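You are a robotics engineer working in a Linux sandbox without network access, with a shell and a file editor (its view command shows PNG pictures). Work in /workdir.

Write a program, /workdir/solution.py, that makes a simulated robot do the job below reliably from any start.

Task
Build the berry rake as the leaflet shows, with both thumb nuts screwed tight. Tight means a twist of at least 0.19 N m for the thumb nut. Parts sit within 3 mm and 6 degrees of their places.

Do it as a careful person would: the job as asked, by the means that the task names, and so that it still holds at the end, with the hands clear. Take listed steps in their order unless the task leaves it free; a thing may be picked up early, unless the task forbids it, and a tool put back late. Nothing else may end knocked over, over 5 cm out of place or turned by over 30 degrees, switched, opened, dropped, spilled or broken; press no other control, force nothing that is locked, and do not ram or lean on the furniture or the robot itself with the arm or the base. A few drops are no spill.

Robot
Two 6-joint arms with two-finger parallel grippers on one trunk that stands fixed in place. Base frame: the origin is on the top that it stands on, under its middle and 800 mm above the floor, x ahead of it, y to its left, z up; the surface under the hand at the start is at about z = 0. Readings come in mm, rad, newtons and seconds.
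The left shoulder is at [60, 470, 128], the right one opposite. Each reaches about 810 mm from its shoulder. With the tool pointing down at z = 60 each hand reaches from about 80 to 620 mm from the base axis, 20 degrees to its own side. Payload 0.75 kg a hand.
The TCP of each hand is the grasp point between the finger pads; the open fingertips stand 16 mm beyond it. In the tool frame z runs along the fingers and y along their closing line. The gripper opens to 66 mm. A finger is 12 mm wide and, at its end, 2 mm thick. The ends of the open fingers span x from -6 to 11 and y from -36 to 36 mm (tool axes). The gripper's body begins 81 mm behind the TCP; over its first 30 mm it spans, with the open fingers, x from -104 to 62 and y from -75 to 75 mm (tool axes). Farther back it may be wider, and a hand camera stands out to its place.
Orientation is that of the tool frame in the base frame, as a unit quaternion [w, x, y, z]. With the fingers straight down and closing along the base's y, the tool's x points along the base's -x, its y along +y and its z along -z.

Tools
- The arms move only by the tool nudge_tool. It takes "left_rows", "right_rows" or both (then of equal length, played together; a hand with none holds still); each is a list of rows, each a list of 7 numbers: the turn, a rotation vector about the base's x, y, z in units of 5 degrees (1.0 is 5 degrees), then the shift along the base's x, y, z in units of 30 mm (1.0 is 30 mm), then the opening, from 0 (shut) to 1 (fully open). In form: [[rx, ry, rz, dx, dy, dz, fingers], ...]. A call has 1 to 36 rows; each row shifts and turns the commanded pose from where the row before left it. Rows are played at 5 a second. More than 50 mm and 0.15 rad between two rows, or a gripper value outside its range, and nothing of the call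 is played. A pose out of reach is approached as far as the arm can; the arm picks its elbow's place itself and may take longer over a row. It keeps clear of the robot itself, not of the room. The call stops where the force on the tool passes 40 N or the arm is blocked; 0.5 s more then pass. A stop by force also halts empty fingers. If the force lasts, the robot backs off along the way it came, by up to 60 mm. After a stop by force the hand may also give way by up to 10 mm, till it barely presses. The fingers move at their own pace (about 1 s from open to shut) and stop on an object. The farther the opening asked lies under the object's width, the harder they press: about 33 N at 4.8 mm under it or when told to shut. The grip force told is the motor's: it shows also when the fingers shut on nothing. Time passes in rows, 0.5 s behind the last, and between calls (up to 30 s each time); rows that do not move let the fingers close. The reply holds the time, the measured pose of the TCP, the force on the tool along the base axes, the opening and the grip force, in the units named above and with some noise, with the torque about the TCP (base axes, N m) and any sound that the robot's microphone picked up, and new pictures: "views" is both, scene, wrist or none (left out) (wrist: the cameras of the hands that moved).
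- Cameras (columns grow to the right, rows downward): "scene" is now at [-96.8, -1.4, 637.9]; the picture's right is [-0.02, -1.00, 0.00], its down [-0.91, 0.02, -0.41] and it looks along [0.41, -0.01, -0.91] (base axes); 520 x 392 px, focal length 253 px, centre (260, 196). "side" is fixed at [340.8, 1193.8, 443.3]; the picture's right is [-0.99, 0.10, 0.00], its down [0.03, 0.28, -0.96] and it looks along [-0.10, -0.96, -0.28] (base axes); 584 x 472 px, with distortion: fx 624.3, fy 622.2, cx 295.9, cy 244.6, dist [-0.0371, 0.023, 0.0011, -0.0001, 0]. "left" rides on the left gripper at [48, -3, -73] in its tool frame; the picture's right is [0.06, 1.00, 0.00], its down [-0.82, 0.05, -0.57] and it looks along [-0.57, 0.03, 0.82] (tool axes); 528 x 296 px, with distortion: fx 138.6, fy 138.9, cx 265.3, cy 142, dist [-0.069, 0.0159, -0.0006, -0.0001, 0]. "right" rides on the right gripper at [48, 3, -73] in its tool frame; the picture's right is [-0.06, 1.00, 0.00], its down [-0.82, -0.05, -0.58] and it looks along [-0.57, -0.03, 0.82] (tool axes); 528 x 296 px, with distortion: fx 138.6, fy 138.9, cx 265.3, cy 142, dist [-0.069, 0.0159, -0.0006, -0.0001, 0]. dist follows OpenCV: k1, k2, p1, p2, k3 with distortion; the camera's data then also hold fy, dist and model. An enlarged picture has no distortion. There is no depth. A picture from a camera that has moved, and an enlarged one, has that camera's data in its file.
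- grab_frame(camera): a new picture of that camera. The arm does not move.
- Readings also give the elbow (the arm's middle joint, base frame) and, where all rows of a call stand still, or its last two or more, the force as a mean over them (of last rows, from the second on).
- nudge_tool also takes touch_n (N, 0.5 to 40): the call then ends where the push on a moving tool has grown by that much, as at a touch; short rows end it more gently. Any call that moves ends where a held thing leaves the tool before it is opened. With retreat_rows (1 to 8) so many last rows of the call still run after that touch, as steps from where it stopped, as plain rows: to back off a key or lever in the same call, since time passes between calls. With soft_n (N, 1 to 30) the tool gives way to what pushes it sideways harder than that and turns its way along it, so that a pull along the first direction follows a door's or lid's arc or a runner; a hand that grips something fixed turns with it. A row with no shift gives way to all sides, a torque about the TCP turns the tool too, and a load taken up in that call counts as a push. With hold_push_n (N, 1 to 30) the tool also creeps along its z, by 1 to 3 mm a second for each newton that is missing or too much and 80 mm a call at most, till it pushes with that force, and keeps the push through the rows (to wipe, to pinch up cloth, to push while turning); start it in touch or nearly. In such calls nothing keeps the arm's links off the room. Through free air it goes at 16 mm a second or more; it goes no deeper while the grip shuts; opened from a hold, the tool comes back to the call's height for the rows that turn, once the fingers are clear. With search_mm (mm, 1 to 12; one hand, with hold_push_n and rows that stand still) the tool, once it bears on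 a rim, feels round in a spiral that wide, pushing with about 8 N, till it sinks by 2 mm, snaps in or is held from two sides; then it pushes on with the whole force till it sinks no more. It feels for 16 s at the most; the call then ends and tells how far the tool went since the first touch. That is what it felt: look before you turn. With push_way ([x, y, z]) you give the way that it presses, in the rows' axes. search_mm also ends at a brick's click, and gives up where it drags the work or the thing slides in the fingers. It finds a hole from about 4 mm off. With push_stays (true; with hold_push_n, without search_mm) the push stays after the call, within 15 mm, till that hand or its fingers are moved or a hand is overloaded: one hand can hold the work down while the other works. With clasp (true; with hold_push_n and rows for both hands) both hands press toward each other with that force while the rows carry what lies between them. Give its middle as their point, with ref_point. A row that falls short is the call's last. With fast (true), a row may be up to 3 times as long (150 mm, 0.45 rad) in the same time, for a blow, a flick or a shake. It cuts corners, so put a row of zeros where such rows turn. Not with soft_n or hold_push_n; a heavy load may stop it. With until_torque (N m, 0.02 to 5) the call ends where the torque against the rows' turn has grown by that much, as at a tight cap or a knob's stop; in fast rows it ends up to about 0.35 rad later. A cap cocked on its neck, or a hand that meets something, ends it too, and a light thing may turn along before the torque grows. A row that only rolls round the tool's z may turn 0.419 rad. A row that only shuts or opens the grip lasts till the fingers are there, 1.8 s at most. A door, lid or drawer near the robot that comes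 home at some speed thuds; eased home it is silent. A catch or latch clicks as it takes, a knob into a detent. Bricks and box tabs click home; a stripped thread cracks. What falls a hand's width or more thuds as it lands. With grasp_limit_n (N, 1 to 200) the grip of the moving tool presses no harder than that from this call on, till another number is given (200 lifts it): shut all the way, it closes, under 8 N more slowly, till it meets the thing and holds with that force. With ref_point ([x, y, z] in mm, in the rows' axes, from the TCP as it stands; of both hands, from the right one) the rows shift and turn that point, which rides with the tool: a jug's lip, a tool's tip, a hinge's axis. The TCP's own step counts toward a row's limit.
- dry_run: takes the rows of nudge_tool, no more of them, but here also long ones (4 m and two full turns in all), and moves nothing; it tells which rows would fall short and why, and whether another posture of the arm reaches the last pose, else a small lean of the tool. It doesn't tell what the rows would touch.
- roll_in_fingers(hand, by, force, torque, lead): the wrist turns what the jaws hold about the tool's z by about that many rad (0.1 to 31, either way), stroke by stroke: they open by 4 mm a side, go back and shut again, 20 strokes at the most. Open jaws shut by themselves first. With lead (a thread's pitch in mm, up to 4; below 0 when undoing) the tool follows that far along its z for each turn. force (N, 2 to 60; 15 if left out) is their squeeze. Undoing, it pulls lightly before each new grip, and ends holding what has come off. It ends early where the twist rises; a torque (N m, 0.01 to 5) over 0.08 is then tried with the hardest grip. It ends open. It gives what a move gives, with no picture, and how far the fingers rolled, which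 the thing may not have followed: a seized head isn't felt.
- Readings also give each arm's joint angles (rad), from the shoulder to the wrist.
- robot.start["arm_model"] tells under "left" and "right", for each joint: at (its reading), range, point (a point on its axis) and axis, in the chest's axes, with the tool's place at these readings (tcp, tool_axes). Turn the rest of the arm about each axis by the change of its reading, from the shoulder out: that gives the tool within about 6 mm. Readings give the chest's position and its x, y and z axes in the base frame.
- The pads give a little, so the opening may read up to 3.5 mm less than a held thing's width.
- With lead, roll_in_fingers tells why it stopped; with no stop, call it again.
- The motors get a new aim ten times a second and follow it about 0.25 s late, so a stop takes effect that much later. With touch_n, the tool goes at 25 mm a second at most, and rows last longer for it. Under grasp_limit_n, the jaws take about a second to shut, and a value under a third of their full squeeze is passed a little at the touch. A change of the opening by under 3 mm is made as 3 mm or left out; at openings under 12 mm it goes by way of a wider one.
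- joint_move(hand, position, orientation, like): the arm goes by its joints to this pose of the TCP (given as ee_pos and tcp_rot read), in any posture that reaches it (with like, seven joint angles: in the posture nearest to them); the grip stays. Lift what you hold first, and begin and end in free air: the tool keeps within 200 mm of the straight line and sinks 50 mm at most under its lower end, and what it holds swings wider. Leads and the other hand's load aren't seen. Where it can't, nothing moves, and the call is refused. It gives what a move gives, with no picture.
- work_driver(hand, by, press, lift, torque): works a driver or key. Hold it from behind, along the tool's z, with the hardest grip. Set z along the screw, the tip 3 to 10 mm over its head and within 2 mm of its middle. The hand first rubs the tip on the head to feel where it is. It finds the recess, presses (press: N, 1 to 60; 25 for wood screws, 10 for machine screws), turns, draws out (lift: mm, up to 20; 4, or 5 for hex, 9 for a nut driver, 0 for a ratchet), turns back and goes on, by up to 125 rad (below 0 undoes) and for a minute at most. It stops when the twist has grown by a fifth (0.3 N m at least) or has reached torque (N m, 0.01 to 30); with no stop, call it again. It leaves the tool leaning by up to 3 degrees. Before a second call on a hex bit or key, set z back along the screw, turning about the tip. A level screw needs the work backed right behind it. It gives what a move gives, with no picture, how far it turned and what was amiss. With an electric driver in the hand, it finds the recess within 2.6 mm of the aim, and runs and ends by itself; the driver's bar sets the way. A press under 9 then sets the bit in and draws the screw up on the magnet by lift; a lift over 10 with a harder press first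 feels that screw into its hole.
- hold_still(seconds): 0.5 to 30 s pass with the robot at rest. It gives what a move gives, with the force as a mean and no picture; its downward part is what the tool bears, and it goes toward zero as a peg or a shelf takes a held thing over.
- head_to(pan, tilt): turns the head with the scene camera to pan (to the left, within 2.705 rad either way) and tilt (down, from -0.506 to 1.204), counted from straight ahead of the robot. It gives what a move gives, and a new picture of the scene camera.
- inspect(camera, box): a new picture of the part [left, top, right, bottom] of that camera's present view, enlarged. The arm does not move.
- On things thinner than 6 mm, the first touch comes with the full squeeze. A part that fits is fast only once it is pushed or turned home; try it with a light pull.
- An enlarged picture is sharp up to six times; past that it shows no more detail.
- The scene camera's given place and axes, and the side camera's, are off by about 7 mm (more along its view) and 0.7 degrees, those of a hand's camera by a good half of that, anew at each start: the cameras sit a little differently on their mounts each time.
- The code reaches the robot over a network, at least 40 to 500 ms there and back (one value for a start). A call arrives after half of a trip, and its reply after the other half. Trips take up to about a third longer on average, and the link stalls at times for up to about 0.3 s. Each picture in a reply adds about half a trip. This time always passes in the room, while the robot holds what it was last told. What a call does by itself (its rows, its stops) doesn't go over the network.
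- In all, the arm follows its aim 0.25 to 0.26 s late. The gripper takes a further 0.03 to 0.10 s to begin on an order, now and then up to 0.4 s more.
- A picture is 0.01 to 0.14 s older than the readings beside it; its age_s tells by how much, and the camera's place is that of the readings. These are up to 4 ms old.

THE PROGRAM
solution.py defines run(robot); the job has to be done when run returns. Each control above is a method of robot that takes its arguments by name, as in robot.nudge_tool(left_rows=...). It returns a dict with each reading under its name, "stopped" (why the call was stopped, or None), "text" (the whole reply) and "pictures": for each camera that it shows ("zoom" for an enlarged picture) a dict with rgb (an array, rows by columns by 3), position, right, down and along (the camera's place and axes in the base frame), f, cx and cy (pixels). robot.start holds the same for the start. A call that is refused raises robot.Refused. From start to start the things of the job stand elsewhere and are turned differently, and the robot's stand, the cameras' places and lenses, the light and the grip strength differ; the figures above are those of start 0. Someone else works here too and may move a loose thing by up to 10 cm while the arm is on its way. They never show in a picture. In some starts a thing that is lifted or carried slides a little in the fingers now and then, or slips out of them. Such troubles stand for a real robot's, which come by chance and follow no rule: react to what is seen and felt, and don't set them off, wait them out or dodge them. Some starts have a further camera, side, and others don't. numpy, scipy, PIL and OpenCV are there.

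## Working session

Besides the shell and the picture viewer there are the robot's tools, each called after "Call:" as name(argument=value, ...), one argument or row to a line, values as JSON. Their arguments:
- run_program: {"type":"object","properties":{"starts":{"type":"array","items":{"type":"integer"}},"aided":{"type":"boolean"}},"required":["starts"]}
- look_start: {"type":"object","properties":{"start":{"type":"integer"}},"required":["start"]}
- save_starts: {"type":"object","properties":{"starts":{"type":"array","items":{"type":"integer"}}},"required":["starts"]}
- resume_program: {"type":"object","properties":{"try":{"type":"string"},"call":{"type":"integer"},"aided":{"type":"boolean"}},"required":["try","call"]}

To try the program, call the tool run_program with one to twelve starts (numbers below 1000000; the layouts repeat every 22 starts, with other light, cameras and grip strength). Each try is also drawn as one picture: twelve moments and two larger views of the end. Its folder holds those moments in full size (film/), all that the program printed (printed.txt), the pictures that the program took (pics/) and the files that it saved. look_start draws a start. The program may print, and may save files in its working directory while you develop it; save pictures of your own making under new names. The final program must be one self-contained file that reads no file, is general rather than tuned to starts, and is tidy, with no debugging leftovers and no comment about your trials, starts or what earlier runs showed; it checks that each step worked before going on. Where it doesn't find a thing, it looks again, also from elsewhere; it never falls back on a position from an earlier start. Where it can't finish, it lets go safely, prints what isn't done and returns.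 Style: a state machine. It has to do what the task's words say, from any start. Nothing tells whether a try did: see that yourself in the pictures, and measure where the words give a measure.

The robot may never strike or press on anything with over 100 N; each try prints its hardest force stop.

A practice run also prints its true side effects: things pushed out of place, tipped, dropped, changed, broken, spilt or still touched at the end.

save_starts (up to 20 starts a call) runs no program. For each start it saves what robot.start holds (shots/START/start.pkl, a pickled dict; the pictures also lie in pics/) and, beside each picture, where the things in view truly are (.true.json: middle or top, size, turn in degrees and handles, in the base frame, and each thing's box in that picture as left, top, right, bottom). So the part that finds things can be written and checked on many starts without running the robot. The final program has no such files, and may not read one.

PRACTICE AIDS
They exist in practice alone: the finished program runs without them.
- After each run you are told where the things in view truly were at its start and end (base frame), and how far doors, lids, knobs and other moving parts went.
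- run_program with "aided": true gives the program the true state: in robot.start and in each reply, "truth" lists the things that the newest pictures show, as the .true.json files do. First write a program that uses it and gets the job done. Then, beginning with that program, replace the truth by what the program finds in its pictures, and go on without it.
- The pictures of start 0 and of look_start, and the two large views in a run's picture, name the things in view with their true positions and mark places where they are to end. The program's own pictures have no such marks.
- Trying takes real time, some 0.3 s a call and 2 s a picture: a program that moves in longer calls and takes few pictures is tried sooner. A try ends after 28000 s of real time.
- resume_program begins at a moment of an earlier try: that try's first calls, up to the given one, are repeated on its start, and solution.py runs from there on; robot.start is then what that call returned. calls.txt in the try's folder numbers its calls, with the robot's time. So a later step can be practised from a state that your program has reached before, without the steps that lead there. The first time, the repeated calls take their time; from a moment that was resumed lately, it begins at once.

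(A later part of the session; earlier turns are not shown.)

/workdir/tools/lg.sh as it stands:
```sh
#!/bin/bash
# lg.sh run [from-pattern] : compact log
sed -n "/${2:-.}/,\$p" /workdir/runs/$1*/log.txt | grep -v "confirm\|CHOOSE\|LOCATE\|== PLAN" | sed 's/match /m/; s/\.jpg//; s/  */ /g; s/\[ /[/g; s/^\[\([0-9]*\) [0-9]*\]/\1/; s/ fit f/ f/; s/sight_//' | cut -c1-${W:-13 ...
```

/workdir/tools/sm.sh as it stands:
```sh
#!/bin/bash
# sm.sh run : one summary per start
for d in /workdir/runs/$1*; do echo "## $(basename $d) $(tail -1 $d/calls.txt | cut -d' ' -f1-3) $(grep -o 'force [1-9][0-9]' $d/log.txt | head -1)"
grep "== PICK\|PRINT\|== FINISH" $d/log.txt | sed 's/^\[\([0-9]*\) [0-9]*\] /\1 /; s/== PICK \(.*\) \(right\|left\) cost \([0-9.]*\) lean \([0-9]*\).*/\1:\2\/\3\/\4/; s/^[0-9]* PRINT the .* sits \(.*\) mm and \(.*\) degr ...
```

Call:
run_program(
  starts=[45,47,50,56,53,55,57,48,52,54,58,59],
  aided=true,
)

```text
start 45: the program ran to its end; ended at 1304 s after 886 calls; force stops 0; side effects: none; picture: runs/025_start45/film.png
truly, at the start (base frame, mm): steel comb middle [227.0, -75.0, 20.0], turned -90.0 degrees; red side middle [383.0, -15.0, 41.0], turned -90.0 degrees; red side middle [328.0, -15.0, 41.0], turned -90.0 degrees; blue gate middle [223.0, -405.0, 30.0], turned -90.0 degrees; top board middle [363.0, -427.0, 28.0], turned -90.0 degrees; rake handle middle [346.0, -555.0, 42.0], turned 0.0 degrees; thumb nut middle [263.0, 126.0, 8.0], turned 93.0 degrees; thumb nut middle [287.0, 8.0, 21.0], turned -174.0 degrees; pouch top middle [519.0, 143.0, 127.0]; mycorrhizae pouch middle [459.0, 178.0, 54.0], turned -121.0 degrees; rake body middle [330.0, -255.0, 62.0], turned -90.0 degrees; berry rake leaflet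 middle [525.0, -355.0, 133.0], turned -90.0 degrees; rake parts board middle [298.0, -255.0, 15.0], turned -90.0 degrees; ball of twine middle [326.0, 346.0, 35.0], turned -88.0 degrees; small spray bottle trigger middle [280.0, -714.0, 180.0], turned to -0.0 degrees (shut 0.0, open 20.0); worm castings sack middle [643.0, 29.0, 106.0], turned -125.0 degrees
truly, at the end (base frame, mm): steel comb middle [245.0, -246.0, 30.0], turned -96.0 degrees; red side middle [297.0, -186.0, 51.0], turned -6.0 degrees; red side middle [283.0, -315.0, 51.0], turned -6.0 degrees; blue gate middle [302.0, -251.0, 60.0], turned -96.0 degrees; top board middle [322.0, -255.0, 84.0], turned -96.0 degrees; rake handle middle [337.0, -255.0, 118.0], turned -96.0 degrees; thumb nut middle [342.0, -206.0, 103.0], turned -99.0 degrees; thumb nut middle [332.0, -305.0, 102.0], turned -27.0 degrees; small spray bottle middle [270.0, -685.0, 112.0], turned 110.0 degrees; potting scoop middle [215.0, 364.0, 21.0], turned -91.0 degrees; ball of twine middle [326.0, 346.0, 35.0], turned -88.0 degrees; plant label middle [328.0, 435.0, 1.0], turned -90.0 degrees; measuring jug middle [475.0, 440.0, 73.0], turned 0.0 degrees; rake body middle [322.0, -254.0, 62.0], turned -96.0 degrees; rake parts board middle [298.0, -255.0, 15.0], turned -90.0 degrees; berry rake leaflet middle [525.0, -355.0, 133.0], turned -90.0 degrees
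truly, parts that move: small spray bottle trigger turns from 0 (shut) to 20 (open) degrees: -0 at the start, -0 to -0 on the way, -0 at the end

start 47: the program ran to its end; ended at 1584 s after 1120 calls; force stops 0; side effects: none; picture: runs/025_start47/film.png
truly, at the start (base frame, mm): steel comb middle [216.0, 124.0, 20.0], turned 98.0 degrees; red side middle [383.0, 185.0, 41.0], turned -90.0 degrees; red side middle [328.0, 185.0, 41.0], turned -90.0 degrees; blue gate middle [223.0, -205.0, 30.0], turned -90.0 degrees; top board middle [363.0, -227.0, 28.0], turned -90.0 degrees; rake handle middle [346.0, -355.0, 42.0], turned 0.0 degrees; thumb nut middle [249.0, 288.0, 21.0], turned -153.0 degrees; thumb nut middle [245.0, 345.0, 8.0], turned 45.0 degrees; rake body middle [330.0, -55.0, 62.0], turned -90.0 degrees; rake parts board middle [298.0, -55.0, 15.0], turned -90.0 degrees; berry rake leaflet middle [525.0, -155.0, 133.0], turned -90.0 degrees; pouch top middle [519.0, 343.0, 127.0]; mycorrhizae pouch middle [459.0, 378.0, 54.0], turned -121.0 degrees; worm castings sack middle [643.0, 229.0, 106.0], turned -125.0 degrees; sack top middle [704.0, 205.0, 332.0]; small spray bottle middle [270.0, -484.0, 112.0], turned 107.0 degrees
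truly, at the end (base frame, mm): steel comb middle [253.0, 8.0, 30.0], turned -113.0 degrees; red side middle [322.0, 49.0, 51.0], turned -24.0 degrees; red side middle [268.0, -70.0, 51.0], turned -24.0 degrees; blue gate middle [304.0, -15.0, 60.0], turned -114.0 degrees; top board middle [325.0, -23.0, 84.0], turned -114.0 degrees; rake handle middle [339.0, -29.0, 118.0], turned 66.0 degrees; thumb nut middle [318.0, -75.0, 102.0], turned -16.0 degrees; thumb nut middle [358.0, 16.0, 103.0], turned 3.0 degrees; small spray bottle trigger middle [279.0, -514.0, 180.0], turned to -0.0 degrees (shut 0.0, open 20.0); small spray bottle middle [270.0, -484.0, 112.0], turned 107.0 degrees; ball of twine middle [316.0, 535.0, 35.0], turned -95.0 degrees; potting scoop middle [212.0, 636.0, 21.0], turned -93.0 degrees; mycorrhizae pouch middle [459.0, 378.0, 54.0], turned -121.0 degrees; plant label middle [328.0, 635.0, 1.0], turned -90.0 degrees; pouch top middle [519.0, 343.0, 127.0]; measuring jug middle [475.0, 640.0, 73.0], turned 0.0 degrees
truly, parts that move: small spray bottle trigger turns from 0 (shut) to 20 (open) degrees: -0 at the start, -0 to -0 on the way, -0 at the end
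[87] fit: the left arm was stopped: stopped in row 6 (left hand): the held thing left the tool; the commanded pose is now the measured one
[109] pick: the left arm was stopped: stopped in row 7 (left hand): the held thing left the tool; the commanded pose is now the measured one

start 50: the program ran to its end; ended at 1687 s after 1086 calls; force stops 0; side effects: none; picture: runs/025_start50/film.png
truly, at the start (base frame, mm): steel comb middle [150.0, 203.0, 12.0], turned -92.0 degrees; red side middle [383.0, 185.0, 41.0], turned -90.0 degrees; red side middle [328.0, 185.0, 41.0], turned -90.0 degrees; blue gate middle [223.0, -205.0, 30.0], turned -90.0 degrees; top board middle [363.0, -227.0, 28.0], turned -90.0 degrees; rake handle middle [346.0, -355.0, 42.0], turned 0.0 degrees; thumb nut middle [271.0, 293.0, 21.0], turned -51.0 degrees; thumb nut middle [278.0, 99.0, 21.0], turned 29.0 degrees; rake body middle [330.0, -55.0, 62.0], turned -90.0 degrees; rake parts board middle [298.0, -55.0, 15.0], turned -90.0 degrees; berry rake leaflet middle [525.0, -155.0, 133.0], turned -90.0 degrees; pouch top middle [519.0, 343.0, 127.0]; mycorrhizae pouch middle [459.0, 378.0, 54.0], turned -121.0 degrees; worm castings sack middle [643.0, 229.0, 106.0], turned -125.0 degrees; ball of twine middle [316.0, 525.0, 35.0], turned -93.0 degrees; sack top middle [704.0, 205.0, 332.0]
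truly, at the end (base frame, mm): steel comb middle [242.0, -42.0, 30.0], turned -98.0 degrees; red side middle [297.0, 17.0, 51.0], turned -8.0 degrees; red side middle [279.0, -112.0, 51.0], turned -8.0 degrees; blue gate middle [299.0, -49.0, 60.0], turned -98.0 degrees; top board middle [319.0, -52.0, 84.0], turned -98.0 degrees; rake handle middle [334.0, -55.0, 118.0], turned 82.0 degrees; thumb nut middle [327.0, -104.0, 102.0], turned -110.0 degrees; thumb nut middle [341.0, -5.0, 103.0], turned 174.0 degrees; small spray bottle trigger middle [280.0, -514.0, 180.0], turned to -0.0 degrees (shut 0.0, open 20.0); small spray bottle middle [270.0, -485.0, 112.0], turned 110.0 degrees; ball of twine middle [316.0, 525.0, 35.0], turned -93.0 degrees; potting scoop middle [209.0, 598.0, 21.0], turned -92.0 degrees; plant label middle [325.0, 625.0, 1.0], turned -92.0 degrees; mycorrhizae pouch middle [459.0, 378.0, 54.0], turned -121.0 degrees; pouch top middle [519.0, 343.0, 127.0]; measuring jug middle [475.0, 640.0, 73.0], turned 0.0 degrees
truly, parts that move: small spray bottle trigger turns from 0 (shut) to 20 (open) degrees: -0 at the start, -0 to -0 on the way, -0 at the end
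[86] pick: the left arm was stopped: stopped in row 6 (left hand): the held thing left the tool; the commanded pose is now the measured one
[416] pick: the right arm was stopped: stopped in row 6 (right hand): the held thing left the tool; the commanded pose is now the measured one

start 56: the program ran to its end; ended at 1128 s after 907 calls; force stops 0; side effects: none; picture: runs/025_start56/film.png
truly, at the start (base frame, mm): steel comb middle [139.0, -89.0, 14.0], turned -7.0 degrees; red side middle [383.0, -15.0, 41.0], turned -90.0 degrees; red side middle [328.0, -15.0, 41.0], turned -90.0 degrees; blue gate middle [223.0, -405.0, 30.0], turned -90.0 degrees; top board middle [363.0, -427.0, 28.0], turned -90.0 degrees; rake handle middle [346.0, -555.0, 42.0], turned 0.0 degrees; thumb nut middle [316.0, 110.0, 8.0], turned 120.0 degrees; thumb nut middle [282.0, 5.0, 21.0], turned 144.0 degrees; measuring jug middle [475.0, 440.0, 73.0], turned 0.0 degrees; rake body middle [330.0, -255.0, 62.0], turned -90.0 degrees; rake parts board middle [298.0, -255.0, 15.0], turned -90.0 degrees; plant label middle [328.0, 435.0, 1.0], turned -90.0 degrees; berry rake leaflet middle [525.0, -355.0, 133.0], turned -90.0 degrees; ball of twine middle [320.0, 302.0, 35.0], turned -90.0 degrees; dry leaf middle [426.0, 639.0, 2.0], turned -48.0 degrees; measuring spoon middle [510.0, 306.0, 4.0], turned -25.0 degrees
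truly, at the end (base frame, mm): steel comb middle [247.0, -238.0, 30.0], turned -98.0 degrees; red side middle [302.0, -180.0, 51.0], turned -7.0 degrees; red side middle [284.0, -309.0, 51.0], turned -7.0 degrees; blue gate middle [304.0, -245.0, 60.0], turned -98.0 degrees; top board middle [325.0, -248.0, 84.0], turned -97.0 degrees; rake handle middle [340.0, -250.0, 118.0], turned -97.0 degrees; thumb nut middle [346.0, -201.0, 103.0], turned -47.0 degrees; thumb nut middle [333.0, -300.0, 102.0], turned -59.0 degrees; small spray bottle middle [270.0, -685.0, 112.0], turned 110.0 degrees; potting scoop middle [204.0, 309.0, 21.0], turned -78.0 degrees; ball of twine middle [320.0, 302.0, 35.0], turned -90.0 degrees; plant label middle [328.0, 435.0, 1.0], turned -90.0 degrees; measuring jug middle [475.0, 440.0, 73.0], turned 0.0 degrees; rake body middle [326.0, -249.0, 62.0], turned -97.0 degrees; rake parts board middle [298.0, -255.0, 15.0], turned -90.0 degrees; grow bag rim middle [129.0, 836.0, 193.0]

start 53: the program ran to its end; ended at 1427 s after 1121 calls; force stops 0; side effects: none; picture: runs/025_start53/film.png
truly, at the start (base frame, mm): steel comb middle [263.0, -55.0, 20.0], turned -90.0 degrees; red side middle [383.0, 35.0, 41.0], turned -90.0 degrees; red side middle [328.0, 35.0, 41.0], turned -90.0 degrees; blue gate middle [223.0, -355.0, 30.0], turned -90.0 degrees; top board middle [363.0, -377.0, 28.0], turned -90.0 degrees; rake handle middle [346.0, -505.0, 42.0], turned 0.0 degrees; thumb nut middle [169.0, 51.0, 13.0], turned -109.0 degrees; thumb nut middle [233.0, 167.0, 8.0], turned -20.0 degrees; measuring jug middle [475.0, 490.0, 73.0], turned 0.0 degrees; plant label middle [328.0, 485.0, 1.0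], turned -90.0 degrees; ball of twine middle [322.0, 367.0, 35.0], turned -90.0 degrees; measuring spoon middle [510.0, 356.0, 4.0], turned -25.0 degrees; potting scoop middle [213.0, 382.0, 21.0], turned -94.0 degrees; mycorrhizae pouch middle [459.0, 228.0, 54.0], turned -121.0 degrees; dry leaf middle [426.0, 689.0, 2.0], turned -48.0 degrees; pouch top middle [519.0, 193.0, 127.0]
truly, at the end (base frame, mm): steel comb middle [242.0, -159.0, 30.0], turned -111.0 degrees; red side middle [310.0, -115.0, 51.0], turned -21.0 degrees; red side middle [263.0, -237.0, 51.0], turned -21.0 degrees; blue gate middle [296.0, -179.0, 60.0], turned -111.0 degrees; top board middle [316.0, -188.0, 84.0], turned -110.0 degrees; rake handle middle [330.0, -192.0, 118.0], turned -110.0 degrees; thumb nut middle [348.0, -146.0, 103.0], turned 146.0 degrees; thumb nut middle [312.0, -239.0, 102.0], turned 158.0 degrees; small spray bottle middle [270.0, -635.0, 112.0], turned 110.0 degrees; potting scoop middle [213.0, 382.0, 21.0], turned -94.0 degrees; ball of twine middle [322.0, 367.0, 35.0], turned -90.0 degrees; plant label middle [328.0, 485.0, 1.0], turned -90.0 degrees; measuring jug middle [475.0, 490.0, 73.0], turned 0.0 degrees; rake body middle [316.0, -187.0, 62.0], turned -111.0 degrees; rake parts board middle [298.0, -205.0, 15.0], turned -90.0 degrees; berry rake leaflet middle [525.0, -305.0, 133.0], turned -90.0 degrees
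truly, parts that move: small spray bottle trigger turns from 0 (shut) to 20 (open) degrees: -0 at the start, -0 to -0 on the way, -0 at the end
[468] fit: the handle does not go on
[798] set_down: no clear way
[879] screw: the fingers shut to 0.0 mm on the nut

start 55: the program ran to its end; ended at 1228 s after 914 calls; force stops 0; side effects: none; picture: runs/025_start55/film.png
truly, at the start (base frame, mm): steel comb middle [263.0, -105.0, 20.0], turned -90.0 degrees; red side middle [383.0, -15.0, 41.0], turned -90.0 degrees; red side middle [328.0, -15.0, 41.0], turned -90.0 degrees; blue gate middle [223.0, -405.0, 30.0], turned -90.0 degrees; top board middle [363.0, -427.0, 28.0], turned -90.0 degrees; rake handle middle [346.0, -555.0, 42.0], turned 0.0 degrees; thumb nut middle [231.0, -208.0, 21.0], turned 135.0 degrees; thumb nut middle [144.0, -70.0, 8.0], turned -13.0 degrees; measuring jug middle [475.0, 440.0, 73.0], turned 0.0 degrees; berry rake leaflet middle [525.0, -355.0, 133.0], turned -90.0 degrees; plant label middle [328.0, 435.0, 1.0], turned -90.0 degrees; ball of twine middle [322.0, 341.0, 35.0], turned -95.0 degrees; rake body middle [330.0, -255.0, 62.0], turned -90.0 degrees; rake parts board middle [298.0, -255.0, 15.0], turned -90.0 degrees; potting scoop middle [228.0, 422.0, 21.0], turned -90.0 degrees; dry leaf middle [426.0, 639.0, 2.0], turned -48.0 degrees
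truly, at the end (base frame, mm): steel comb middle [249.0, -239.0, 30.0], turned -96.0 degrees; red side middle [302.0, -179.0, 51.0], turned -6.0 degrees; red side middle [288.0, -309.0, 51.0], turned -6.0 degrees; blue gate middle [306.0, -245.0, 60.0], turned -96.0 degrees; top board middle [327.0, -247.0, 84.0], turned -96.0 degrees; rake handle middle [342.0, -250.0, 118.0], turned -96.0 degrees; thumb nut middle [336.0, -299.0, 102.0], turned 159.0 degrees; thumb nut middle [347.0, -200.0, 103.0], turned 79.0 degrees; potting scoop middle [228.0, 422.0, 21.0], turned -90.0 degrees; small spray bottle middle [270.0, -685.0, 112.0], turned 110.0 degrees; ball of twine middle [322.0, 341.0, 35.0], turned -95.0 degrees; plant label middle [328.0, 435.0, 1.0], turned -90.0 degrees; measuring jug middle [475.0, 440.0, 73.0], turned 0.0 degrees; rake body middle [327.0, -248.0, 62.0], turned -96.0 degrees; rake parts board middle [298.0, -255.0, 15.0], turned -90.0 degrees; grow bag rim middle [129.0, 836.0, 193.0]
truly, parts that move: small spray bottle trigger turns from 0 (shut) to 20 (open) degrees: -0 at the start, -0 to -0 on the way, -0 at the end

start 57: the program ran to its end; ended at 1375 s after 1135 calls; force stops 0; side effects: none; picture: runs/025_start57/film.png
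truly, at the start (base frame, mm): steel comb middle [237.0, -47.0, 20.0], turned -78.0 degrees; red side middle [383.0, 35.0, 41.0], turned -90.0 degrees; red side middle [328.0, 35.0, 41.0], turned -90.0 degrees; blue gate middle [223.0, -355.0, 30.0], turned -90.0 degrees; top board middle [363.0, -377.0, 28.0], turned -90.0 degrees; rake handle middle [346.0, -505.0, 42.0], turned 0.0 degrees; thumb nut middle [126.0, 56.0, 8.0], turned 107.0 degrees; thumb nut middle [274.0, 166.0, 8.0], turned -85.0 degrees; measuring jug middle [475.0, 490.0, 73.0], turned 0.0 degrees; ball of twine middle [335.0, 392.0, 35.0], turned -93.0 degrees; plant label middle [328.0, 485.0, 1.0], turned -90.0 degrees; potting scoop middle [231.0, 465.0, 21.0], turned -89.0 degrees; measuring spoon middle [510.0, 356.0, 4.0], turned -25.0 degrees; mycorrhizae pouch middle [459.0, 228.0, 54.0], turned -121.0 degrees; dry leaf middle [426.0, 689.0, 2.0], turned -48.0 degrees; pouch top middle [519.0, 193.0, 127.0]
truly, at the end (base frame, mm): steel comb middle [274.0, -162.0, 30.0], turned -104.0 degrees; red side middle [335.0, -109.0, 51.0], turned -14.0 degrees; red side middle [302.0, -236.0, 51.0], turned -14.0 degrees; blue gate middle [330.0, -176.0, 60.0], turned -104.0 degrees; top board middle [350.0, -181.0, 84.0], turned -104.0 degrees; rake handle middle [365.0, -184.0, 118.0], turned -104.0 degrees; thumb nut middle [352.0, -233.0, 102.0], turned -162.0 degrees; thumb nut middle [376.0, -136.0, 103.0], turned -144.0 degrees; small spray bottle middle [270.0, -635.0, 112.0], turned 110.0 degrees; potting scoop middle [231.0, 465.0, 21.0], turned -89.0 degrees; ball of twine middle [335.0, 392.0, 35.0], turned -93.0 degrees; plant label middle [328.0, 485.0, 1.0], turned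 -90.0 degrees; measuring jug middle [475.0, 490.0, 73.0], turned 0.0 degrees; rake parts board middle [298.0, -205.0, 15.0], turned -90.0 degrees; berry rake leaflet middle [525.0, -305.0, 133.0], turned -90.0 degrees; mycorrhizae pouch middle [459.0, 228.0, 54.0], turned -121.0 degrees
truly, parts that move: small spray bottle trigger turns from 0 (shut) to 20 (open) degrees: -0 at the start, -0 to -0 on the way, -0 at the end
[312] fit: the far side does not go in
[323] fit: the far side cannot be put in as it lies in the fingers
[821] pick: the second nut is not where it was

start 48: the program ran to its end; ended at 1364 s after 1065 calls; force stops 0; side effects: none; picture: runs/025_start48/film.png
truly, at the start (base frame, mm): steel comb middle [263.0, 95.0, 20.0], turned -90.0 degrees; red side middle [383.0, 185.0, 41.0], turned -90.0 degrees; red side middle [328.0, 185.0, 41.0], turned -90.0 degrees; blue gate middle [223.0, -205.0, 30.0], turned -90.0 degrees; top board middle [363.0, -227.0, 28.0], turned -90.0 degrees; rake handle middle [346.0, -355.0, 42.0], turned 0.0 degrees; thumb nut middle [160.0, 129.0, 8.0], turned 149.0 degrees; thumb nut middle [278.0, 242.0, 21.0], turned -70.0 degrees; rake body middle [330.0, -55.0, 62.0], turned -90.0 degrees; rake parts board middle [298.0, -55.0, 15.0], turned -90.0 degrees; berry rake leaflet middle [525.0, -155.0, 133.0], turned -90.0 degrees; pouch top middle [519.0, 343.0, 127.0]; mycorrhizae pouch middle [459.0, 378.0, 54.0], turned -121.0 degrees; worm castings sack middle [643.0, 229.0, 106.0], turned -125.0 degrees; sack top middle [704.0, 205.0, 332.0]; small spray bottle middle [270.0, -485.0, 112.0], turned 110.0 degrees
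truly, at the end (base frame, mm): steel comb middle [247.0, -37.0, 30.0], turned -95.0 degrees; red side middle [299.0, 25.0, 51.0], turned -5.0 degrees; red side middle [288.0, -105.0, 51.0], turned -5.0 degrees; blue gate middle [305.0, -42.0, 60.0], turned -95.0 degrees; top board middle [325.0, -43.0, 84.0], turned -95.0 degrees; rake handle middle [340.0, -45.0, 118.0], turned -95.0 degrees; thumb nut middle [345.0, 5.0, 103.0], turned 23.0 degrees; thumb nut middle [336.0, -94.0, 102.0], turned 152.0 degrees; small spray bottle middle [270.0, -485.0, 112.0], turned 110.0 degrees; potting scoop middle [231.0, 488.0, 21.0], turned -85.0 degrees; ball of twine middle [335.0, 530.0, 35.0], turned -90.0 degrees; mycorrhizae pouch middle [459.0, 378.0, 54.0], turned -121.0 degrees; plant label middle [328.0, 635.0, 1.0], turned -90.0 degrees; pouch top middle [519.0, 343.0, 127.0]; measuring jug middle [475.0, 640.0, 73.0], turned 0.0 degrees; measuring spoon middle [510.0, 506.0, 4.0], turned -25.0 degrees
truly, parts that move: small spray bottle trigger turns from 0 (shut) to 20 (open) degrees: -0 at the start, -0 to -0 on the way, -0 at the end
[452] pick: the first nut is not where it was

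start 52: the program ran to its end; ended at 1779 s after 1180 calls; force stops 0; side effects: none; picture: runs/025_start52/film.png
truly, at the start (base frame, mm): steel comb middle [238.0, 2.0, 20.0], turned 109.0 degrees; red side middle [383.0, 85.0, 41.0], turned -90.0 degrees; red side middle [328.0, 85.0, 41.0], turned -90.0 degrees; blue gate middle [223.0, -305.0, 30.0], turned -90.0 degrees; top board middle [363.0, -327.0, 28.0], turned -90.0 degrees; rake handle middle [346.0, -455.0, 42.0], turned 0.0 degrees; thumb nut middle [287.0, 158.0, 21.0], turned 81.0 degrees; thumb nut middle [265.0, 251.0, 8.0], turned 29.0 degrees; rake body middle [330.0, -155.0, 62.0], turned -90.0 degrees; rake parts board middle [298.0, -155.0, 15.0], turned -90.0 degrees; pouch top middle [519.0, 243.0, 127.0]; mycorrhizae pouch middle [459.0, 278.0, 54.0], turned -121.0 degrees; berry rake leaflet middle [525.0, -255.0, 133.0], turned -90.0 degrees; worm castings sack middle [643.0, 129.0, 106.0], turned -125.0 degrees; ball of twine middle [335.0, 430.0, 35.0], turned -90.0 degrees; sack top middle [704.0, 105.0, 332.0]
truly, at the end (base frame, mm): steel comb middle [239.0, -138.0, 30.0], turned -97.0 degrees; red side middle [292.0, -78.0, 51.0], turned -7.0 degrees; red side middle [277.0, -208.0, 51.0], turned -7.0 degrees; blue gate middle [296.0, -144.0, 60.0], turned -97.0 degrees; top board middle [316.0, -147.0, 84.0], turned -96.0 degrees; rake handle middle [331.0, -149.0, 118.0], turned -97.0 degrees; thumb nut middle [325.0, -199.0, 102.0], turned 61.0 degrees; thumb nut middle [337.0, -99.0, 103.0], turned 168.0 degrees; small spray bottle middle [270.0, -585.0, 112.0], turned 110.0 degrees; ball of twine middle [335.0, 430.0, 35.0], turned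 -90.0 degrees; potting scoop middle [224.0, 532.0, 21.0], turned -95.0 degrees; plant label middle [328.0, 535.0, 1.0], turned -90.0 degrees; measuring jug middle [475.0, 540.0, 73.0], turned 0.0 degrees; mycorrhizae pouch middle [459.0, 278.0, 54.0], turned -121.0 degrees; pouch top middle [519.0, 243.0, 127.0]; measuring spoon middle [510.0, 406.0, 4.0], turned -25.0 degrees
[90] pick: the comb is not where it was
[121] plan: no grip serves for the comb

start 54: the program ran to its end; ended at 1596 s after 994 calls; force stops 0; side effects: none; picture: runs/025_start54/film.png
truly, at the start (base frame, mm): steel comb middle [230.0, -9.0, 20.0], turned 96.0 degrees; red side middle [383.0, -15.0, 41.0], turned -90.0 degrees; red side middle [328.0, -15.0, 41.0], turned -90.0 degrees; blue gate middle [223.0, -405.0, 30.0], turned -90.0 degrees; top board middle [363.0, -427.0, 28.0], turned -90.0 degrees; rake handle middle [346.0, -555.0, 42.0], turned 0.0 degrees; thumb nut middle [254.0, 142.0, 8.0], turned -137.0 degrees; thumb nut middle [290.0, 79.0, 21.0], turned -175.0 degrees; measuring jug middle [475.0, 440.0, 73.0], turned 0.0 degrees; rake body middle [330.0, -255.0, 62.0], turned -90.0 degrees; ball of twine middle [326.0, 342.0, 35.0], turned -94.0 degrees; rake parts board middle [298.0, -255.0, 15.0], turned -90.0 degrees; plant label middle [328.0, 435.0, 1.0], turned -90.0 degrees; potting scoop middle [217.0, 327.0, 21.0], turned -83.0 degrees; berry rake leaflet middle [525.0, -355.0, 133.0], turned -90.0 degrees; measuring spoon middle [510.0, 306.0, 4.0], turned -25.0 degrees
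truly, at the end (base frame, mm): steel comb middle [250.0, -250.0, 30.0], turned -94.0 degrees; red side middle [300.0, -188.0, 51.0], turned -4.0 degrees; red side middle [291.0, -318.0, 51.0], turned -4.0 degrees; blue gate middle [306.0, -254.0, 60.0], turned 86.0 degrees; top board middle [328.0, -256.0, 84.0], turned -94.0 degrees; rake handle middle [342.0, -256.0, 118.0], turned -94.0 degrees; thumb nut middle [346.0, -207.0, 103.0], turned 142.0 degrees; thumb nut middle [339.0, -306.0, 102.0], turned -24.0 degrees; small spray bottle middle [270.0, -685.0, 112.0], turned 110.0 degrees; ball of twine middle [326.0, 342.0, 35.0], turned -94.0 degrees; potting scoop middle [217.0, 327.0, 21.0], turned -83.0 degrees; plant label middle [328.0, 435.0, 1.0], turned -90.0 degrees; measuring jug middle [475.0, 440.0, 73.0], turned 0.0 degrees; rake body middle [328.0, -256.0, 62.0], turned -94.0 degrees; rake parts board middle [298.0, -255.0, 15.0], turned -90.0 degrees; berry rake leaflet middle [525.0, -355.0, 133.0], turned -90.0 degrees
[163] pick: the right arm was stopped: stopped in row 7 (right hand): the held thing left the tool; the commanded pose is now the measured one

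start 58: the program ran to its end; ended at 1553 s after 1108 calls; force stops 0; side effects: none; picture: runs/025_start58/film.png
truly, at the start (base frame, mm): steel comb middle [263.0, 95.0, 20.0], turned -90.0 degrees; red side middle [383.0, 185.0, 41.0], turned -90.0 degrees; red side middle [328.0, 185.0, 41.0], turned -90.0 degrees; blue gate middle [223.0, -205.0, 30.0], turned -90.0 degrees; top board middle [363.0, -227.0, 28.0], turned -90.0 degrees; rake handle middle [346.0, -355.0, 42.0], turned 0.0 degrees; thumb nut middle [289.0, 331.0, 8.0], turned 83.0 degrees; thumb nut middle [283.0, 208.0, 21.0], turned -34.0 degrees; rake body middle [330.0, -55.0, 62.0], turned -90.0 degrees; rake parts board middle [298.0, -55.0, 15.0], turned -90.0 degrees; berry rake leaflet middle [525.0, -155.0, 133.0], turned -90.0 degrees; pouch top middle [519.0, 343.0, 127.0]; mycorrhizae pouch middle [459.0, 378.0, 54.0], turned -121.0 degrees; ball of twine middle [315.0, 535.0, 35.0], turned -82.0 degrees; sack top middle [704.0, 205.0, 332.0]; worm castings sack middle [643.0, 229.0, 106.0], turned -125.0 degrees
truly, at the end (base frame, mm): steel comb middle [242.0, 0.0, 30.0], turned -119.0 degrees; red side middle [314.0, 35.0, 51.0], turned -28.0 degrees; red side middle [252.0, -80.0, 51.0], turned -28.0 degrees; blue gate middle [292.0, -27.0, 60.0], turned -118.0 degrees; top board middle [311.0, -38.0, 84.0], turned -118.0 degrees; rake handle middle [324.0, -44.0, 118.0], turned -118.0 degrees; thumb nut middle [300.0, -89.0, 102.0], turned -48.0 degrees; thumb nut middle [348.0, -1.0, 103.0], turned 101.0 degrees; small spray bottle trigger middle [280.0, -514.0, 180.0], turned to -0.0 degrees (shut 0.0, open 20.0); small spray bottle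 middle [270.0, -485.0, 112.0], turned 110.0 degrees; ball of twine middle [315.0, 535.0, 35.0], turned -82.0 degrees; potting scoop middle [210.0, 648.0, 21.0], turned -95.0 degrees; plant label middle [328.0, 635.0, 1.0], turned -90.0 degrees; mycorrhizae pouch middle [459.0, 378.0, 54.0], turned -121.0 degrees; pouch top middle [519.0, 343.0, 127.0]; measuring jug middle [475.0, 640.0, 73.0], turned 0.0 degrees
truly, parts that move: small spray bottle trigger turns from 0 (shut) to 20 (open) degrees: -0 at the start, -0 to -0 on the way, -0 at the end
[1019] screw: the rake does not show where it stood

start 59: the program ran to its end; ended at 1479 s after 1193 calls; force stops 0; side effects: none; picture: runs/025_start59/film.png
truly, at the start (base frame, mm): steel comb middle [180.0, 136.0, 20.0], turned -97.0 degrees; red side middle [383.0, 185.0, 41.0], turned -90.0 degrees; red side middle [328.0, 185.0, 41.0], turned -90.0 degrees; blue gate middle [223.0, -205.0, 30.0], turned -90.0 degrees; top board middle [363.0, -227.0, 28.0], turned -90.0 degrees; rake handle middle [346.0, -355.0, 42.0], turned 0.0 degrees; thumb nut middle [263.0, 188.0, 21.0], turned 103.0 degrees; thumb nut middle [296.0, 335.0, 8.0], turned 147.0 degrees; rake body middle [331.0, -55.0, 62.0], turned -90.0 degrees; rake parts board middle [298.0, -55.0, 15.0], turned -90.0 degrees; pouch top middle [519.0, 343.0, 127.0]; berry rake leaflet middle [525.0, -155.0, 133.0], turned -90.0 degrees; mycorrhizae pouch middle [459.0, 378.0, 54.0], turned -121.0 degrees; worm castings sack middle [643.0, 229.0, 106.0], turned -125.0 degrees; sack top middle [704.0, 205.0, 332.0]; ball of twine middle [314.0, 518.0, 35.0], turned -81.0 degrees
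truly, at the end (base frame, mm): steel comb middle [248.0, -47.0, 30.0], turned -97.0 degrees; red side middle [302.0, 13.0, 51.0], turned -7.0 degrees; red side middle [286.0, -117.0, 51.0], turned -7.0 degrees; blue gate middle [305.0, -53.0, 60.0], turned -97.0 degrees; top board middle [326.0, -56.0, 84.0], turned -97.0 degrees; rake handle middle [341.0, -58.0, 118.0], turned -97.0 degrees; thumb nut middle [334.0, -108.0, 102.0], turned -115.0 degrees; thumb nut middle [347.0, -9.0, 103.0], turned -161.0 degrees; small spray bottle middle [270.0, -485.0, 112.0], turned 110.0 degrees; ball of twine middle [314.0, 518.0, 35.0], turned -81.0 degrees; potting scoop middle [209.0, 620.0, 21.0], turned -88.0 degrees; plant label middle [323.0, 628.0, 1.0], turned -93.0 degrees; mycorrhizae pouch middle [459.0, 378.0, 54.0], turned -121.0 degrees; pouch top middle [519.0, 343.0, 127.0]; measuring jug middle [475.0, 640.0, 73.0], turned 0.0 degrees; measuring spoon middle [510.0, 506.0, 4.0], turned -25.0 degrees
truly, parts that move: small spray bottle trigger turns from 0 (shut) to 20 (open) degrees: -0 at the start, -0 to -0 on the way, -0 at the end
[81] plan: no grip serves for the comb
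[101] plan: no grip serves for the comb
[121] plan: no grip serves for the comb
[147] pick: the fingers did not get round the comb
[162] plan: no grip serves for the comb
[568] pick: the first nut is not where it was
```

```bash
cd /workdir && tools/sm.sh 025
```

```text
## 025_start45 886 1303.7 s force 33
77 comb:R/0.1/0 (0.8,0.5) 121 near side:R/0.4/0 (1.1,0.4) 168 far side:R/1.8/0 (1.1,0.5) 213 gate:R (0.4,0.3) 250 top:R/3.8/0 (0.6,0.2) 320 handle:R (0.5,0.2) 367 nut:R/5.9/0 (0.7,0.2) 609 TIGHT0.1 612 nut:L/6.6/0 645 nut:R/4.8/0 (1.0,0.1) 866 TIGHT0.3 883 == FINISH  886 !!the rake is built and both nuts are tight 
## 025_start47 1120 1584.1 s force 33
75 comb:L/1.7/15 85 !!slid comb [ 0. -1. -0. -1.  0.  3.] 87 !!fit: the left arm was stopped: stopped in row 6 (left hand): the held thing left the tool; the commanded pose is now the measured one 96 comb:L/1.7/15 109 !!pick: the left arm was stopped: stopped in row 7 (left hand): the held thing left the tool; the commanded pose is now the measured one 118 comb:L/1.8/0 159 !!slid comb [ 0.  0. -0. -0. -0.  5.] (1.0,0.3) 201 near side:L (0.7,0.3) 252 near side:R/0.5/0 (0.6,0.3) 309 far side:L (0.5,0.4) 398 gate:R/0.3/0 (0.9,0.5) 442 top:R/3.8/0 (0.4,0.3) 483 handle:R/0.1/0 (0.9,0.4) 530 nut:L/5.8/0 560 nut:R/6.2/0 (0.8,0.3) 802 TIGHT0.1 806 nut:L/7.6/0 (0.7,0.3) 1100 TIGHT0.1 1117 == FINISH  1120 !!the rake is built and both nuts are tight 
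## 025_start48 1065 1363.8 s force 27
76 comb:R/3.7/15 (1.8,0.7) 126 near side:L (0.6,0.6) 206 near side:R/0.4/0 (1.4,0.5) 259 far side:L (1.0,0.7) 313 gate:R (0.6,0.5) 355 top:R/3.8/0 (0.4,0.3) 403 handle:R (0.8,0.1) 450 nut:L/6.4/0 452 !!pick: the nut is not where it was 461 nut:L/6.2/0 464 nut:L/4.7/0 492 nut:R/5.0/0 (0.7,0.2) 748 TIGHT-0.1 752 nut:L/6.9/0 (1.2,0.4) 1017 TIGHT0.5 1062 == FINISH  1065 !!the rake is built and both nuts are tight 
## 025_start50 1086 1687.1 s force 33
77 comb:L/2.3/15 86 !!pick: the left arm was stopped: stopped in row 6 (left hand): the held thing left the tool; the commanded pose is now the measured one 95 comb:L/2.7/15 (0.9,0.2) 150 near side:L (0.8,0.3) 211 near side:R/0.3/0 (0.6,0.4) 265 far side:L (0.9,0.2) 314 gate:R (1.3,0.6) 360 top:R/3.8/0 380 !!slid top [-0.  0. -0. -0.  0.  4.] (0.7,0.4) 407 handle:R 416 !!pick: the right arm was stopped: stopped in row 6 (right hand): the held thing left the tool; the commanded pose is now the measured one 424 handle:R/1.5/15 (0.9,0.5) 477 nut:L/6.0/0 505 nut:R/5.8/0 531 !!slid nut [ 0.  0. -0.  0. -0.  3.] (0.7,0.2) 760 TIGHT0.2 763 nut:L/7.9/0 (1.0,0.4) 1044 TIGHT0.3 1083 == FINISH  1086 !!the rake is built and both nuts are tight 
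## 025_start52 1180 1778.8 s force 33
87 comb:R/5.8/0 90 !!pick: the comb is not where it was 121 !!plan: no grip serves for the comb 156 comb:R/0.2/0 (0.5,0.5) 208 near side:R/4.2/15 351 !!slid near side [ 0.  6. -0. -0.  0. -1.] (1.4,0.6) 411 far side:L/3.8/30 (0.4,0.6) 477 gate:R/0.6/0 (1.4,0.6) 524 top:R/3.8/0 (0.3,0.2) 568 handle:R 585 !!slid handle [ 8. -1.  0. -0. -0.  6.] (1.1,0.8) 629 nut:L/6.5/0 658 nut:R/4.7/0 (0.8,0.1) 890 TIGHT0.2 894 nut:L/6.5/0 924 nut:R/3.7/0 (1.0,0.2) 1159 TIGHT0.8 1177 == FINISH  1180 !!the rake is built and both nuts are tight 
## 025_start53 1121 1427.1 s force 33
76 comb:R/2.7/15 (0.8,0.3) 129 near side:R/2.0/0 (1.7,0.6) 177 far side:R/2.9/15 206 !!slid far side [-1. -6.  0. -2. -0.  4.] (0.3,0.3) 276 gate:R (1.4,0.5) 320 top:R/3.8/0 (1.1,0.3) 371 handle:R 468 !!fit: the handle does not go on (1.1,0.2) 506 nut:L/6.7/0 542 nut:R/2.5/0 (0.6,0.2) 780 TIGHT-0.0 784 nut:L/15.5/45 798 !!set_down: no clear way 821 nut:R/4.5/0 (1.1,0.1) 879 !!screw: the fingers shut to 0.0 mm on the nut 1098 TIGHT0.2 1118 == FINISH  1121 !!the rake is built and both nuts are tight 
## 025_start54 994 1596.2 s force 30
75 comb:R/0.1/0 97 !!slid comb [-0.  1. -0.  0.  0.  5.] (1.4,0.8) 151 near side:R/0.2/0 163 !!pick: the right arm was stopped: stopped in row 7 (right hand): the held thing left the tool; the commanded pose is now the measured one 173 near side:R/0.2/0 193 !!slid near side [ 0. -4. -0. -4. -0.  7.] 222 !!slid near side [-0. -6.  0. -0. -0.  0.] (0.5,0.3) 253 far side:R/1.2/0 265 !!slid far side [-0. -2.  0. -3. -0.  5.] (1.4,0.7) 306 gate:R (1.1,0.5) 345 top:R/3.8/0 (0.8,0.3) 393 handle:R (1.1,0.4) 435 nut:L/6.3/0 467 nut:R/3.2/0 (0.9,0.3) 704 TIGHT0.2 707 nut:L/6.6/0 736 nut:R/4.2/0 (0.7,0.2) 971 TIGHT0.4 991 == FINISH  994 !!the rake is built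 and both nuts are tight 
## 025_start55 914 1228.3 s force 30
76 nut:R/6.1/0 105 comb:R/2.9/15 (1.2,0.5) 151 near side:R/0.2/0 (0.8,0.5) 210 far side:R/1.0/0 (0.6,0.4) 262 gate:R (1.0,0.2) 299 top:R/3.8/0 (0.7,0.4) 338 handle:R (0.7,0.3) 397 nut:R/5.0/0 415 !!slid nut [ 0.  7.  0.  0. -0.  5.] (0.8,0.0) 629 TIGHT0.2 632 nut:R/5.5/0 (0.8,0.1) 895 TIGHT0.3 911 == FINISH  914 !!the rake is built and both nuts are tight 
## 025_start56 907 1128.4 s force 31
74 comb:R/0.2/0 (1.1,0.6) 129 near side:R/0.2/0 (1.2,0.3) 179 far side:R/1.6/0 (1.2,0.5) 227 gate:R (1.0,0.3) 264 top:R/3.8/0 (0.2,0.5) 310 handle:R (1.0,0.1) 357 nut:R/6.7/0 (0.9,0.3) 611 TIGHT0.1 615 nut:L/7.0/0 644 nut:R/2.2/0 (1.1,0.2) 886 TIGHT0.6 904 == FINISH  907 !!the rake is built and both nuts are tight 
## 025_start57 1135 1375.0 s force 27
76 comb:R/0.1/0 (1.0,0.6) 120 near side:R/2.2/15 (0.4,0.2) 169 far side:R/3.1/15 188 !!slid far side [ -0. -11.   0.  -1.  -0.   1.] 195 !!slid far side [  0. -13.  -0.  -1.  -0.   2.] 312 !!fit: the far side does not go in 323 !!fit: the far side cannot be put in as it lies in the fingers 351 !!slid far side [-0. 19.  0.  0.  0. -2.] (0.2,0.6) 423 gate:R (0.9,0.3) 462 top:R/3.8/0 (0.8,0.4) 504 handle:R (0.6,0.3) 557 nut:R/5.5/0 (0.6,0.2) 815 TIGHT-0.3 818 nut:L/6.7/0 821 !!pick: the nut is not where it was 829 nut:L/6.4/0 857 nut:R/3.9/0 (0.7,0.2) 1103 TIGHT0.3 1132 == FINISH  1135 !!the rake is built and both nuts are tight 
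## 025_start58 1108 1553.3 s force 33
77 comb:R/4.5/15 (1.4,0.8) 134 near side:L (0.8,0.6) 178 near side:R/0.2/0 (1.6,0.5) 240 far side:L (0.9,0.6) 287 gate:R (1.0,0.4) 329 top:R/3.8/0 (0.7,0.3) 383 handle:R (1.0,0.5) 430 nut:L/6.5/0 457 nut:R/5.6/0 (0.6,0.2) 711 TIGHT-0.2 715 nut:L/7.4/0 (0.8,0.3) 1019 !!screw: the rake does not show where it stood 1081 TIGHT0.1 1105 == FINISH  1108 !!the rake is built and both nuts are tight 
## 025_start59 1193 1478.6 s force 26
81 !!plan: no grip serves for the comb 101 !!plan: no grip serves for the comb 121 !!plan: no grip serves for the comb 133 comb:L/8.8/15 147 !!pick: the fingers did not get round the comb 162 !!plan: no grip serves for the comb 174 comb:L/1.8/15 (1.6,1.1) 236 near side:L (0.5,0.2) 290 near side:R/0.5/0 (0.7,0.2) 358 far side:L (0.7,0.5) 421 gate:R (0.8,0.2) 464 top:R/3.8/0 502 !!slid top [ 0.  6.  0.  0. -0. -0.] (0.5,0.2) 510 handle:R (0.2,0.3) 565 nut:L/5.6/0 568 !!pick: the nut is not where it was 577 nut:L/5.5/0 607 nut:R/4.4/0 (1.1,0.0) 847 TIGHT0.0 851 nut:L/7.6/0 (0.6,0.4) 1169 TIGHT-0.1 1190 == FINISH  1193 !!the rake is built and both nuts are tight 
```

```bash
cd /workdir && tools/lg.sh 025_start59 | awk '$1+0<=176' | grep -v calibrate | cut -c1-150 | head -90
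```

```text
0 == SURVEY 
7 f001_find_board m0.64 n 764 [0.04 0.57 -0.26 -2.64 4.53 10.64]
7 f002_find_board m0.69 n 1698 [-0.04 -0.33 0. -0.57 0.18 0.47]
10 identify f003_identify comb m0.60 n 281 [187.87 137.49 12.01] yaw -6 tilt 3
13 identify f004_identify first nut m0.80 n 88 [267.89 188.26 20.41] yaw -2 tilt 0
16 identify f005_identify second nut m0.84 n 87 [301.89 335.7 6.77] yaw 8 tilt 0
16 == CALIBRATE 
17 f006_fingers m0.67 n 92 [-0.13 -0.26 0.14 -3.25 2.09 5.41]
44 f013_fingers m0.55 n 102 [0.17 -0.02 -0.16 -3.84 1.11 12.11]
76 == SCOUT 
81 identify f024_identify comb m0.52 n 176 [190.81 133.63 2.13] yaw -7 tilt 13
81 PRINT plan: no grip serves for the comb
81 == RECOVER 
85 f025_near m0.67 n 855 [0.05 0.1 0.03 0.02 0.08 -0.07]
85 body [334. -55.4 13. ] yaw -0.2 tilt 0.0
91 identify f029_identify comb m0.60 n 278 [187.7 137.42 12.33] yaw -6 tilt 3
92 identify f030_identify comb m0.42 n 135 [403.51 -62.83 18.27] yaw 178 tilt 5
93 identify f031_identify comb m0.14 n 297 [212.72 -457.15 8.59] yaw -177 tilt 7
94 identify f032_identify comb m0.16 n 275 [22.27 -5.8 6.68] yaw 79 tilt 4
95 identify f033_identify comb m0.15 n 292 [209.23 -379.95 8.81] yaw 177 tilt 7
96 identify f034_identify comb m0.50 n 74 [337.33 -87.15 19.63] yaw -88 tilt 9
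96 == SCOUT 
101 identify f035_identify comb m0.47 n 188 [188.01 135.69 8.48] yaw -7 tilt 14
101 PRINT plan: no grip serves for the comb
101 == RECOVER 
105 f036_near m0.66 n 854 [0.04 0.13 -0.01 -0.04 0.01 -0.03]
105 body [333.9 -55.4 13. ] yaw -0.2 tilt 0.0
111 identify f040_identify comb m0.60 n 278 [187.77 137.44 12.2 ] yaw -6 tilt 3
112 identify f041_identify comb m0.39 n 127 [403.19 -61.48 18.76] yaw 179 tilt 5
113 identify f042_identify comb m0.14 n 281 [242.12 -427.67 7.22] yaw 92 tilt 4
114 identify f043_identify comb m0.16 n 230 [23.07 7.72 7.14] yaw -82 tilt 4
115 identify f044_identify comb m0.15 n 293 [209.44 -379.55 10.39] yaw 178 tilt 6
116 identify f045_identify comb m0.56 n 48 [337. -78. 19.38] yaw -3 tilt 7
116 == SCOUT 
121 identify f046_identify comb m0.48 n 182 [188.51 135.46 7.6 ] yaw -7 tilt 15
121 PRINT plan: no grip serves for the comb
121 == RECOVER 
125 f047_near m0.66 n 854 [0.04 0.11 0. 0.02 -0. -0.05]
125 body [333.9 -55.4 13. ] yaw -0.2 tilt 0.0
128 == SCOUT 
133 identify f051_identify comb m0.48 n 185 [188.42 134.95 7.78] yaw -6 tilt 15
133 == PICK comb left cost 8.8 lean 15 yaw -99 ->[290.43 -55.22 23. ]
136 f052_part m0.52 n 174 [-4.35 -1.29 -2.1 -1.41 0.64 3. ]
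138 f053_part m0.44 n 168 [-1.03 1.27 -0.47 0.11 -1.64 -0.86]
139 grip 29.8 -> 30.1 force 0
145 relax settle push [-1.2 2.2 -10.4] moved [0.3 -0.1 0.4] F [-0. 2. 5.]
145 settle False 5 [[0.7, -2.0, 4.5]]
146 sink 3.0>-0.0 [0.1 -2. ] F [-2. 4. 14.]
147 relax ease push [0. 1.5 -2.2] moved [0.3 -0.4 0.2] F [-1. -1. 8.]
147 PRINT pick: the fingers did not get round the comb
147 == RECOVER 
151 f054_near m0.66 n 854 [0.04 0.11 -0. 0.01 -0.03 -0.04]
151 body [333.9 -55.4 13. ] yaw -0.2 tilt 0.0
157 identify f058_identify comb m0.60 n 282 [190.84 132.83 11.11] yaw -6 tilt 3
157 == SCOUT 
162 identify f059_identify comb m0.50 n 169 [192.41 129.31 3.72] yaw -7 tilt 14
162 PRINT plan: no grip serves for the comb
162 == RECOVER 
166 f060_near m0.66 n 854 [0.04 0.12 -0. -0.01 0. -0.03]
166 body [333.9 -55.4 13. ] yaw -0.2 tilt 0.0
169 == SCOUT 
174 identify f064_identify comb m0.55 n 204 [187.29 131.48 17.73] yaw -7 tilt 5
174 == PICK comb left cost 1.8 lean 15 yaw -98 ->[290.43 -55.24 23. ]
```

```bash
cd /workdir && python3 tools/mt.py 025_start59 3 0.62 3 24 35 52 53 64 && cat tools/mt.py | head -20; grep -n "comb" runs/025_start59/*.json 2>/dev/null | head -3; ls runs/025_start59 | grep -v "^f[0-9]\|state_" 
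```

```text
import sys,glob
from PIL import Image, ImageDraw
# mt.py run cols scale numbers...
run,cols,s=sys.argv[1],int(sys.argv[2]),float(sys.argv[3])
d=glob.glob(f'/workdir/runs/{run}*')[0]
fs=[glob.glob(f'{d}/f{int(n):03d}_*')[0] if n.isdigit() else glob.glob(f'{d}/{n}')[0] for n in sys.argv[4:]]
ims=[Image.open(f).convert('RGB') for f in fs]; ims=[i.resize((int(i.width*s),int(i.height*s)),Image.LANCZOS) for i in ims]
w=max(i.width for i in ims);h=max(i.height for i in ims)
W=Image.new('RGB',(w*cols,h*((len(ims)+cols-1)//cols)))
for k,(i,f) in enumerate(zip(ims,fs)):
    ImageDraw.Draw(i).text((3,3),f.split('/')[-1][:-4],fill=(255,0,255)); W.paste(i,(w*(k%cols),h*(k//cols)))
W.save('/tmp/o.png')
calls.txt
drives.pkl
film
film.png
log.txt
pics
printed.txt
solution.py
```

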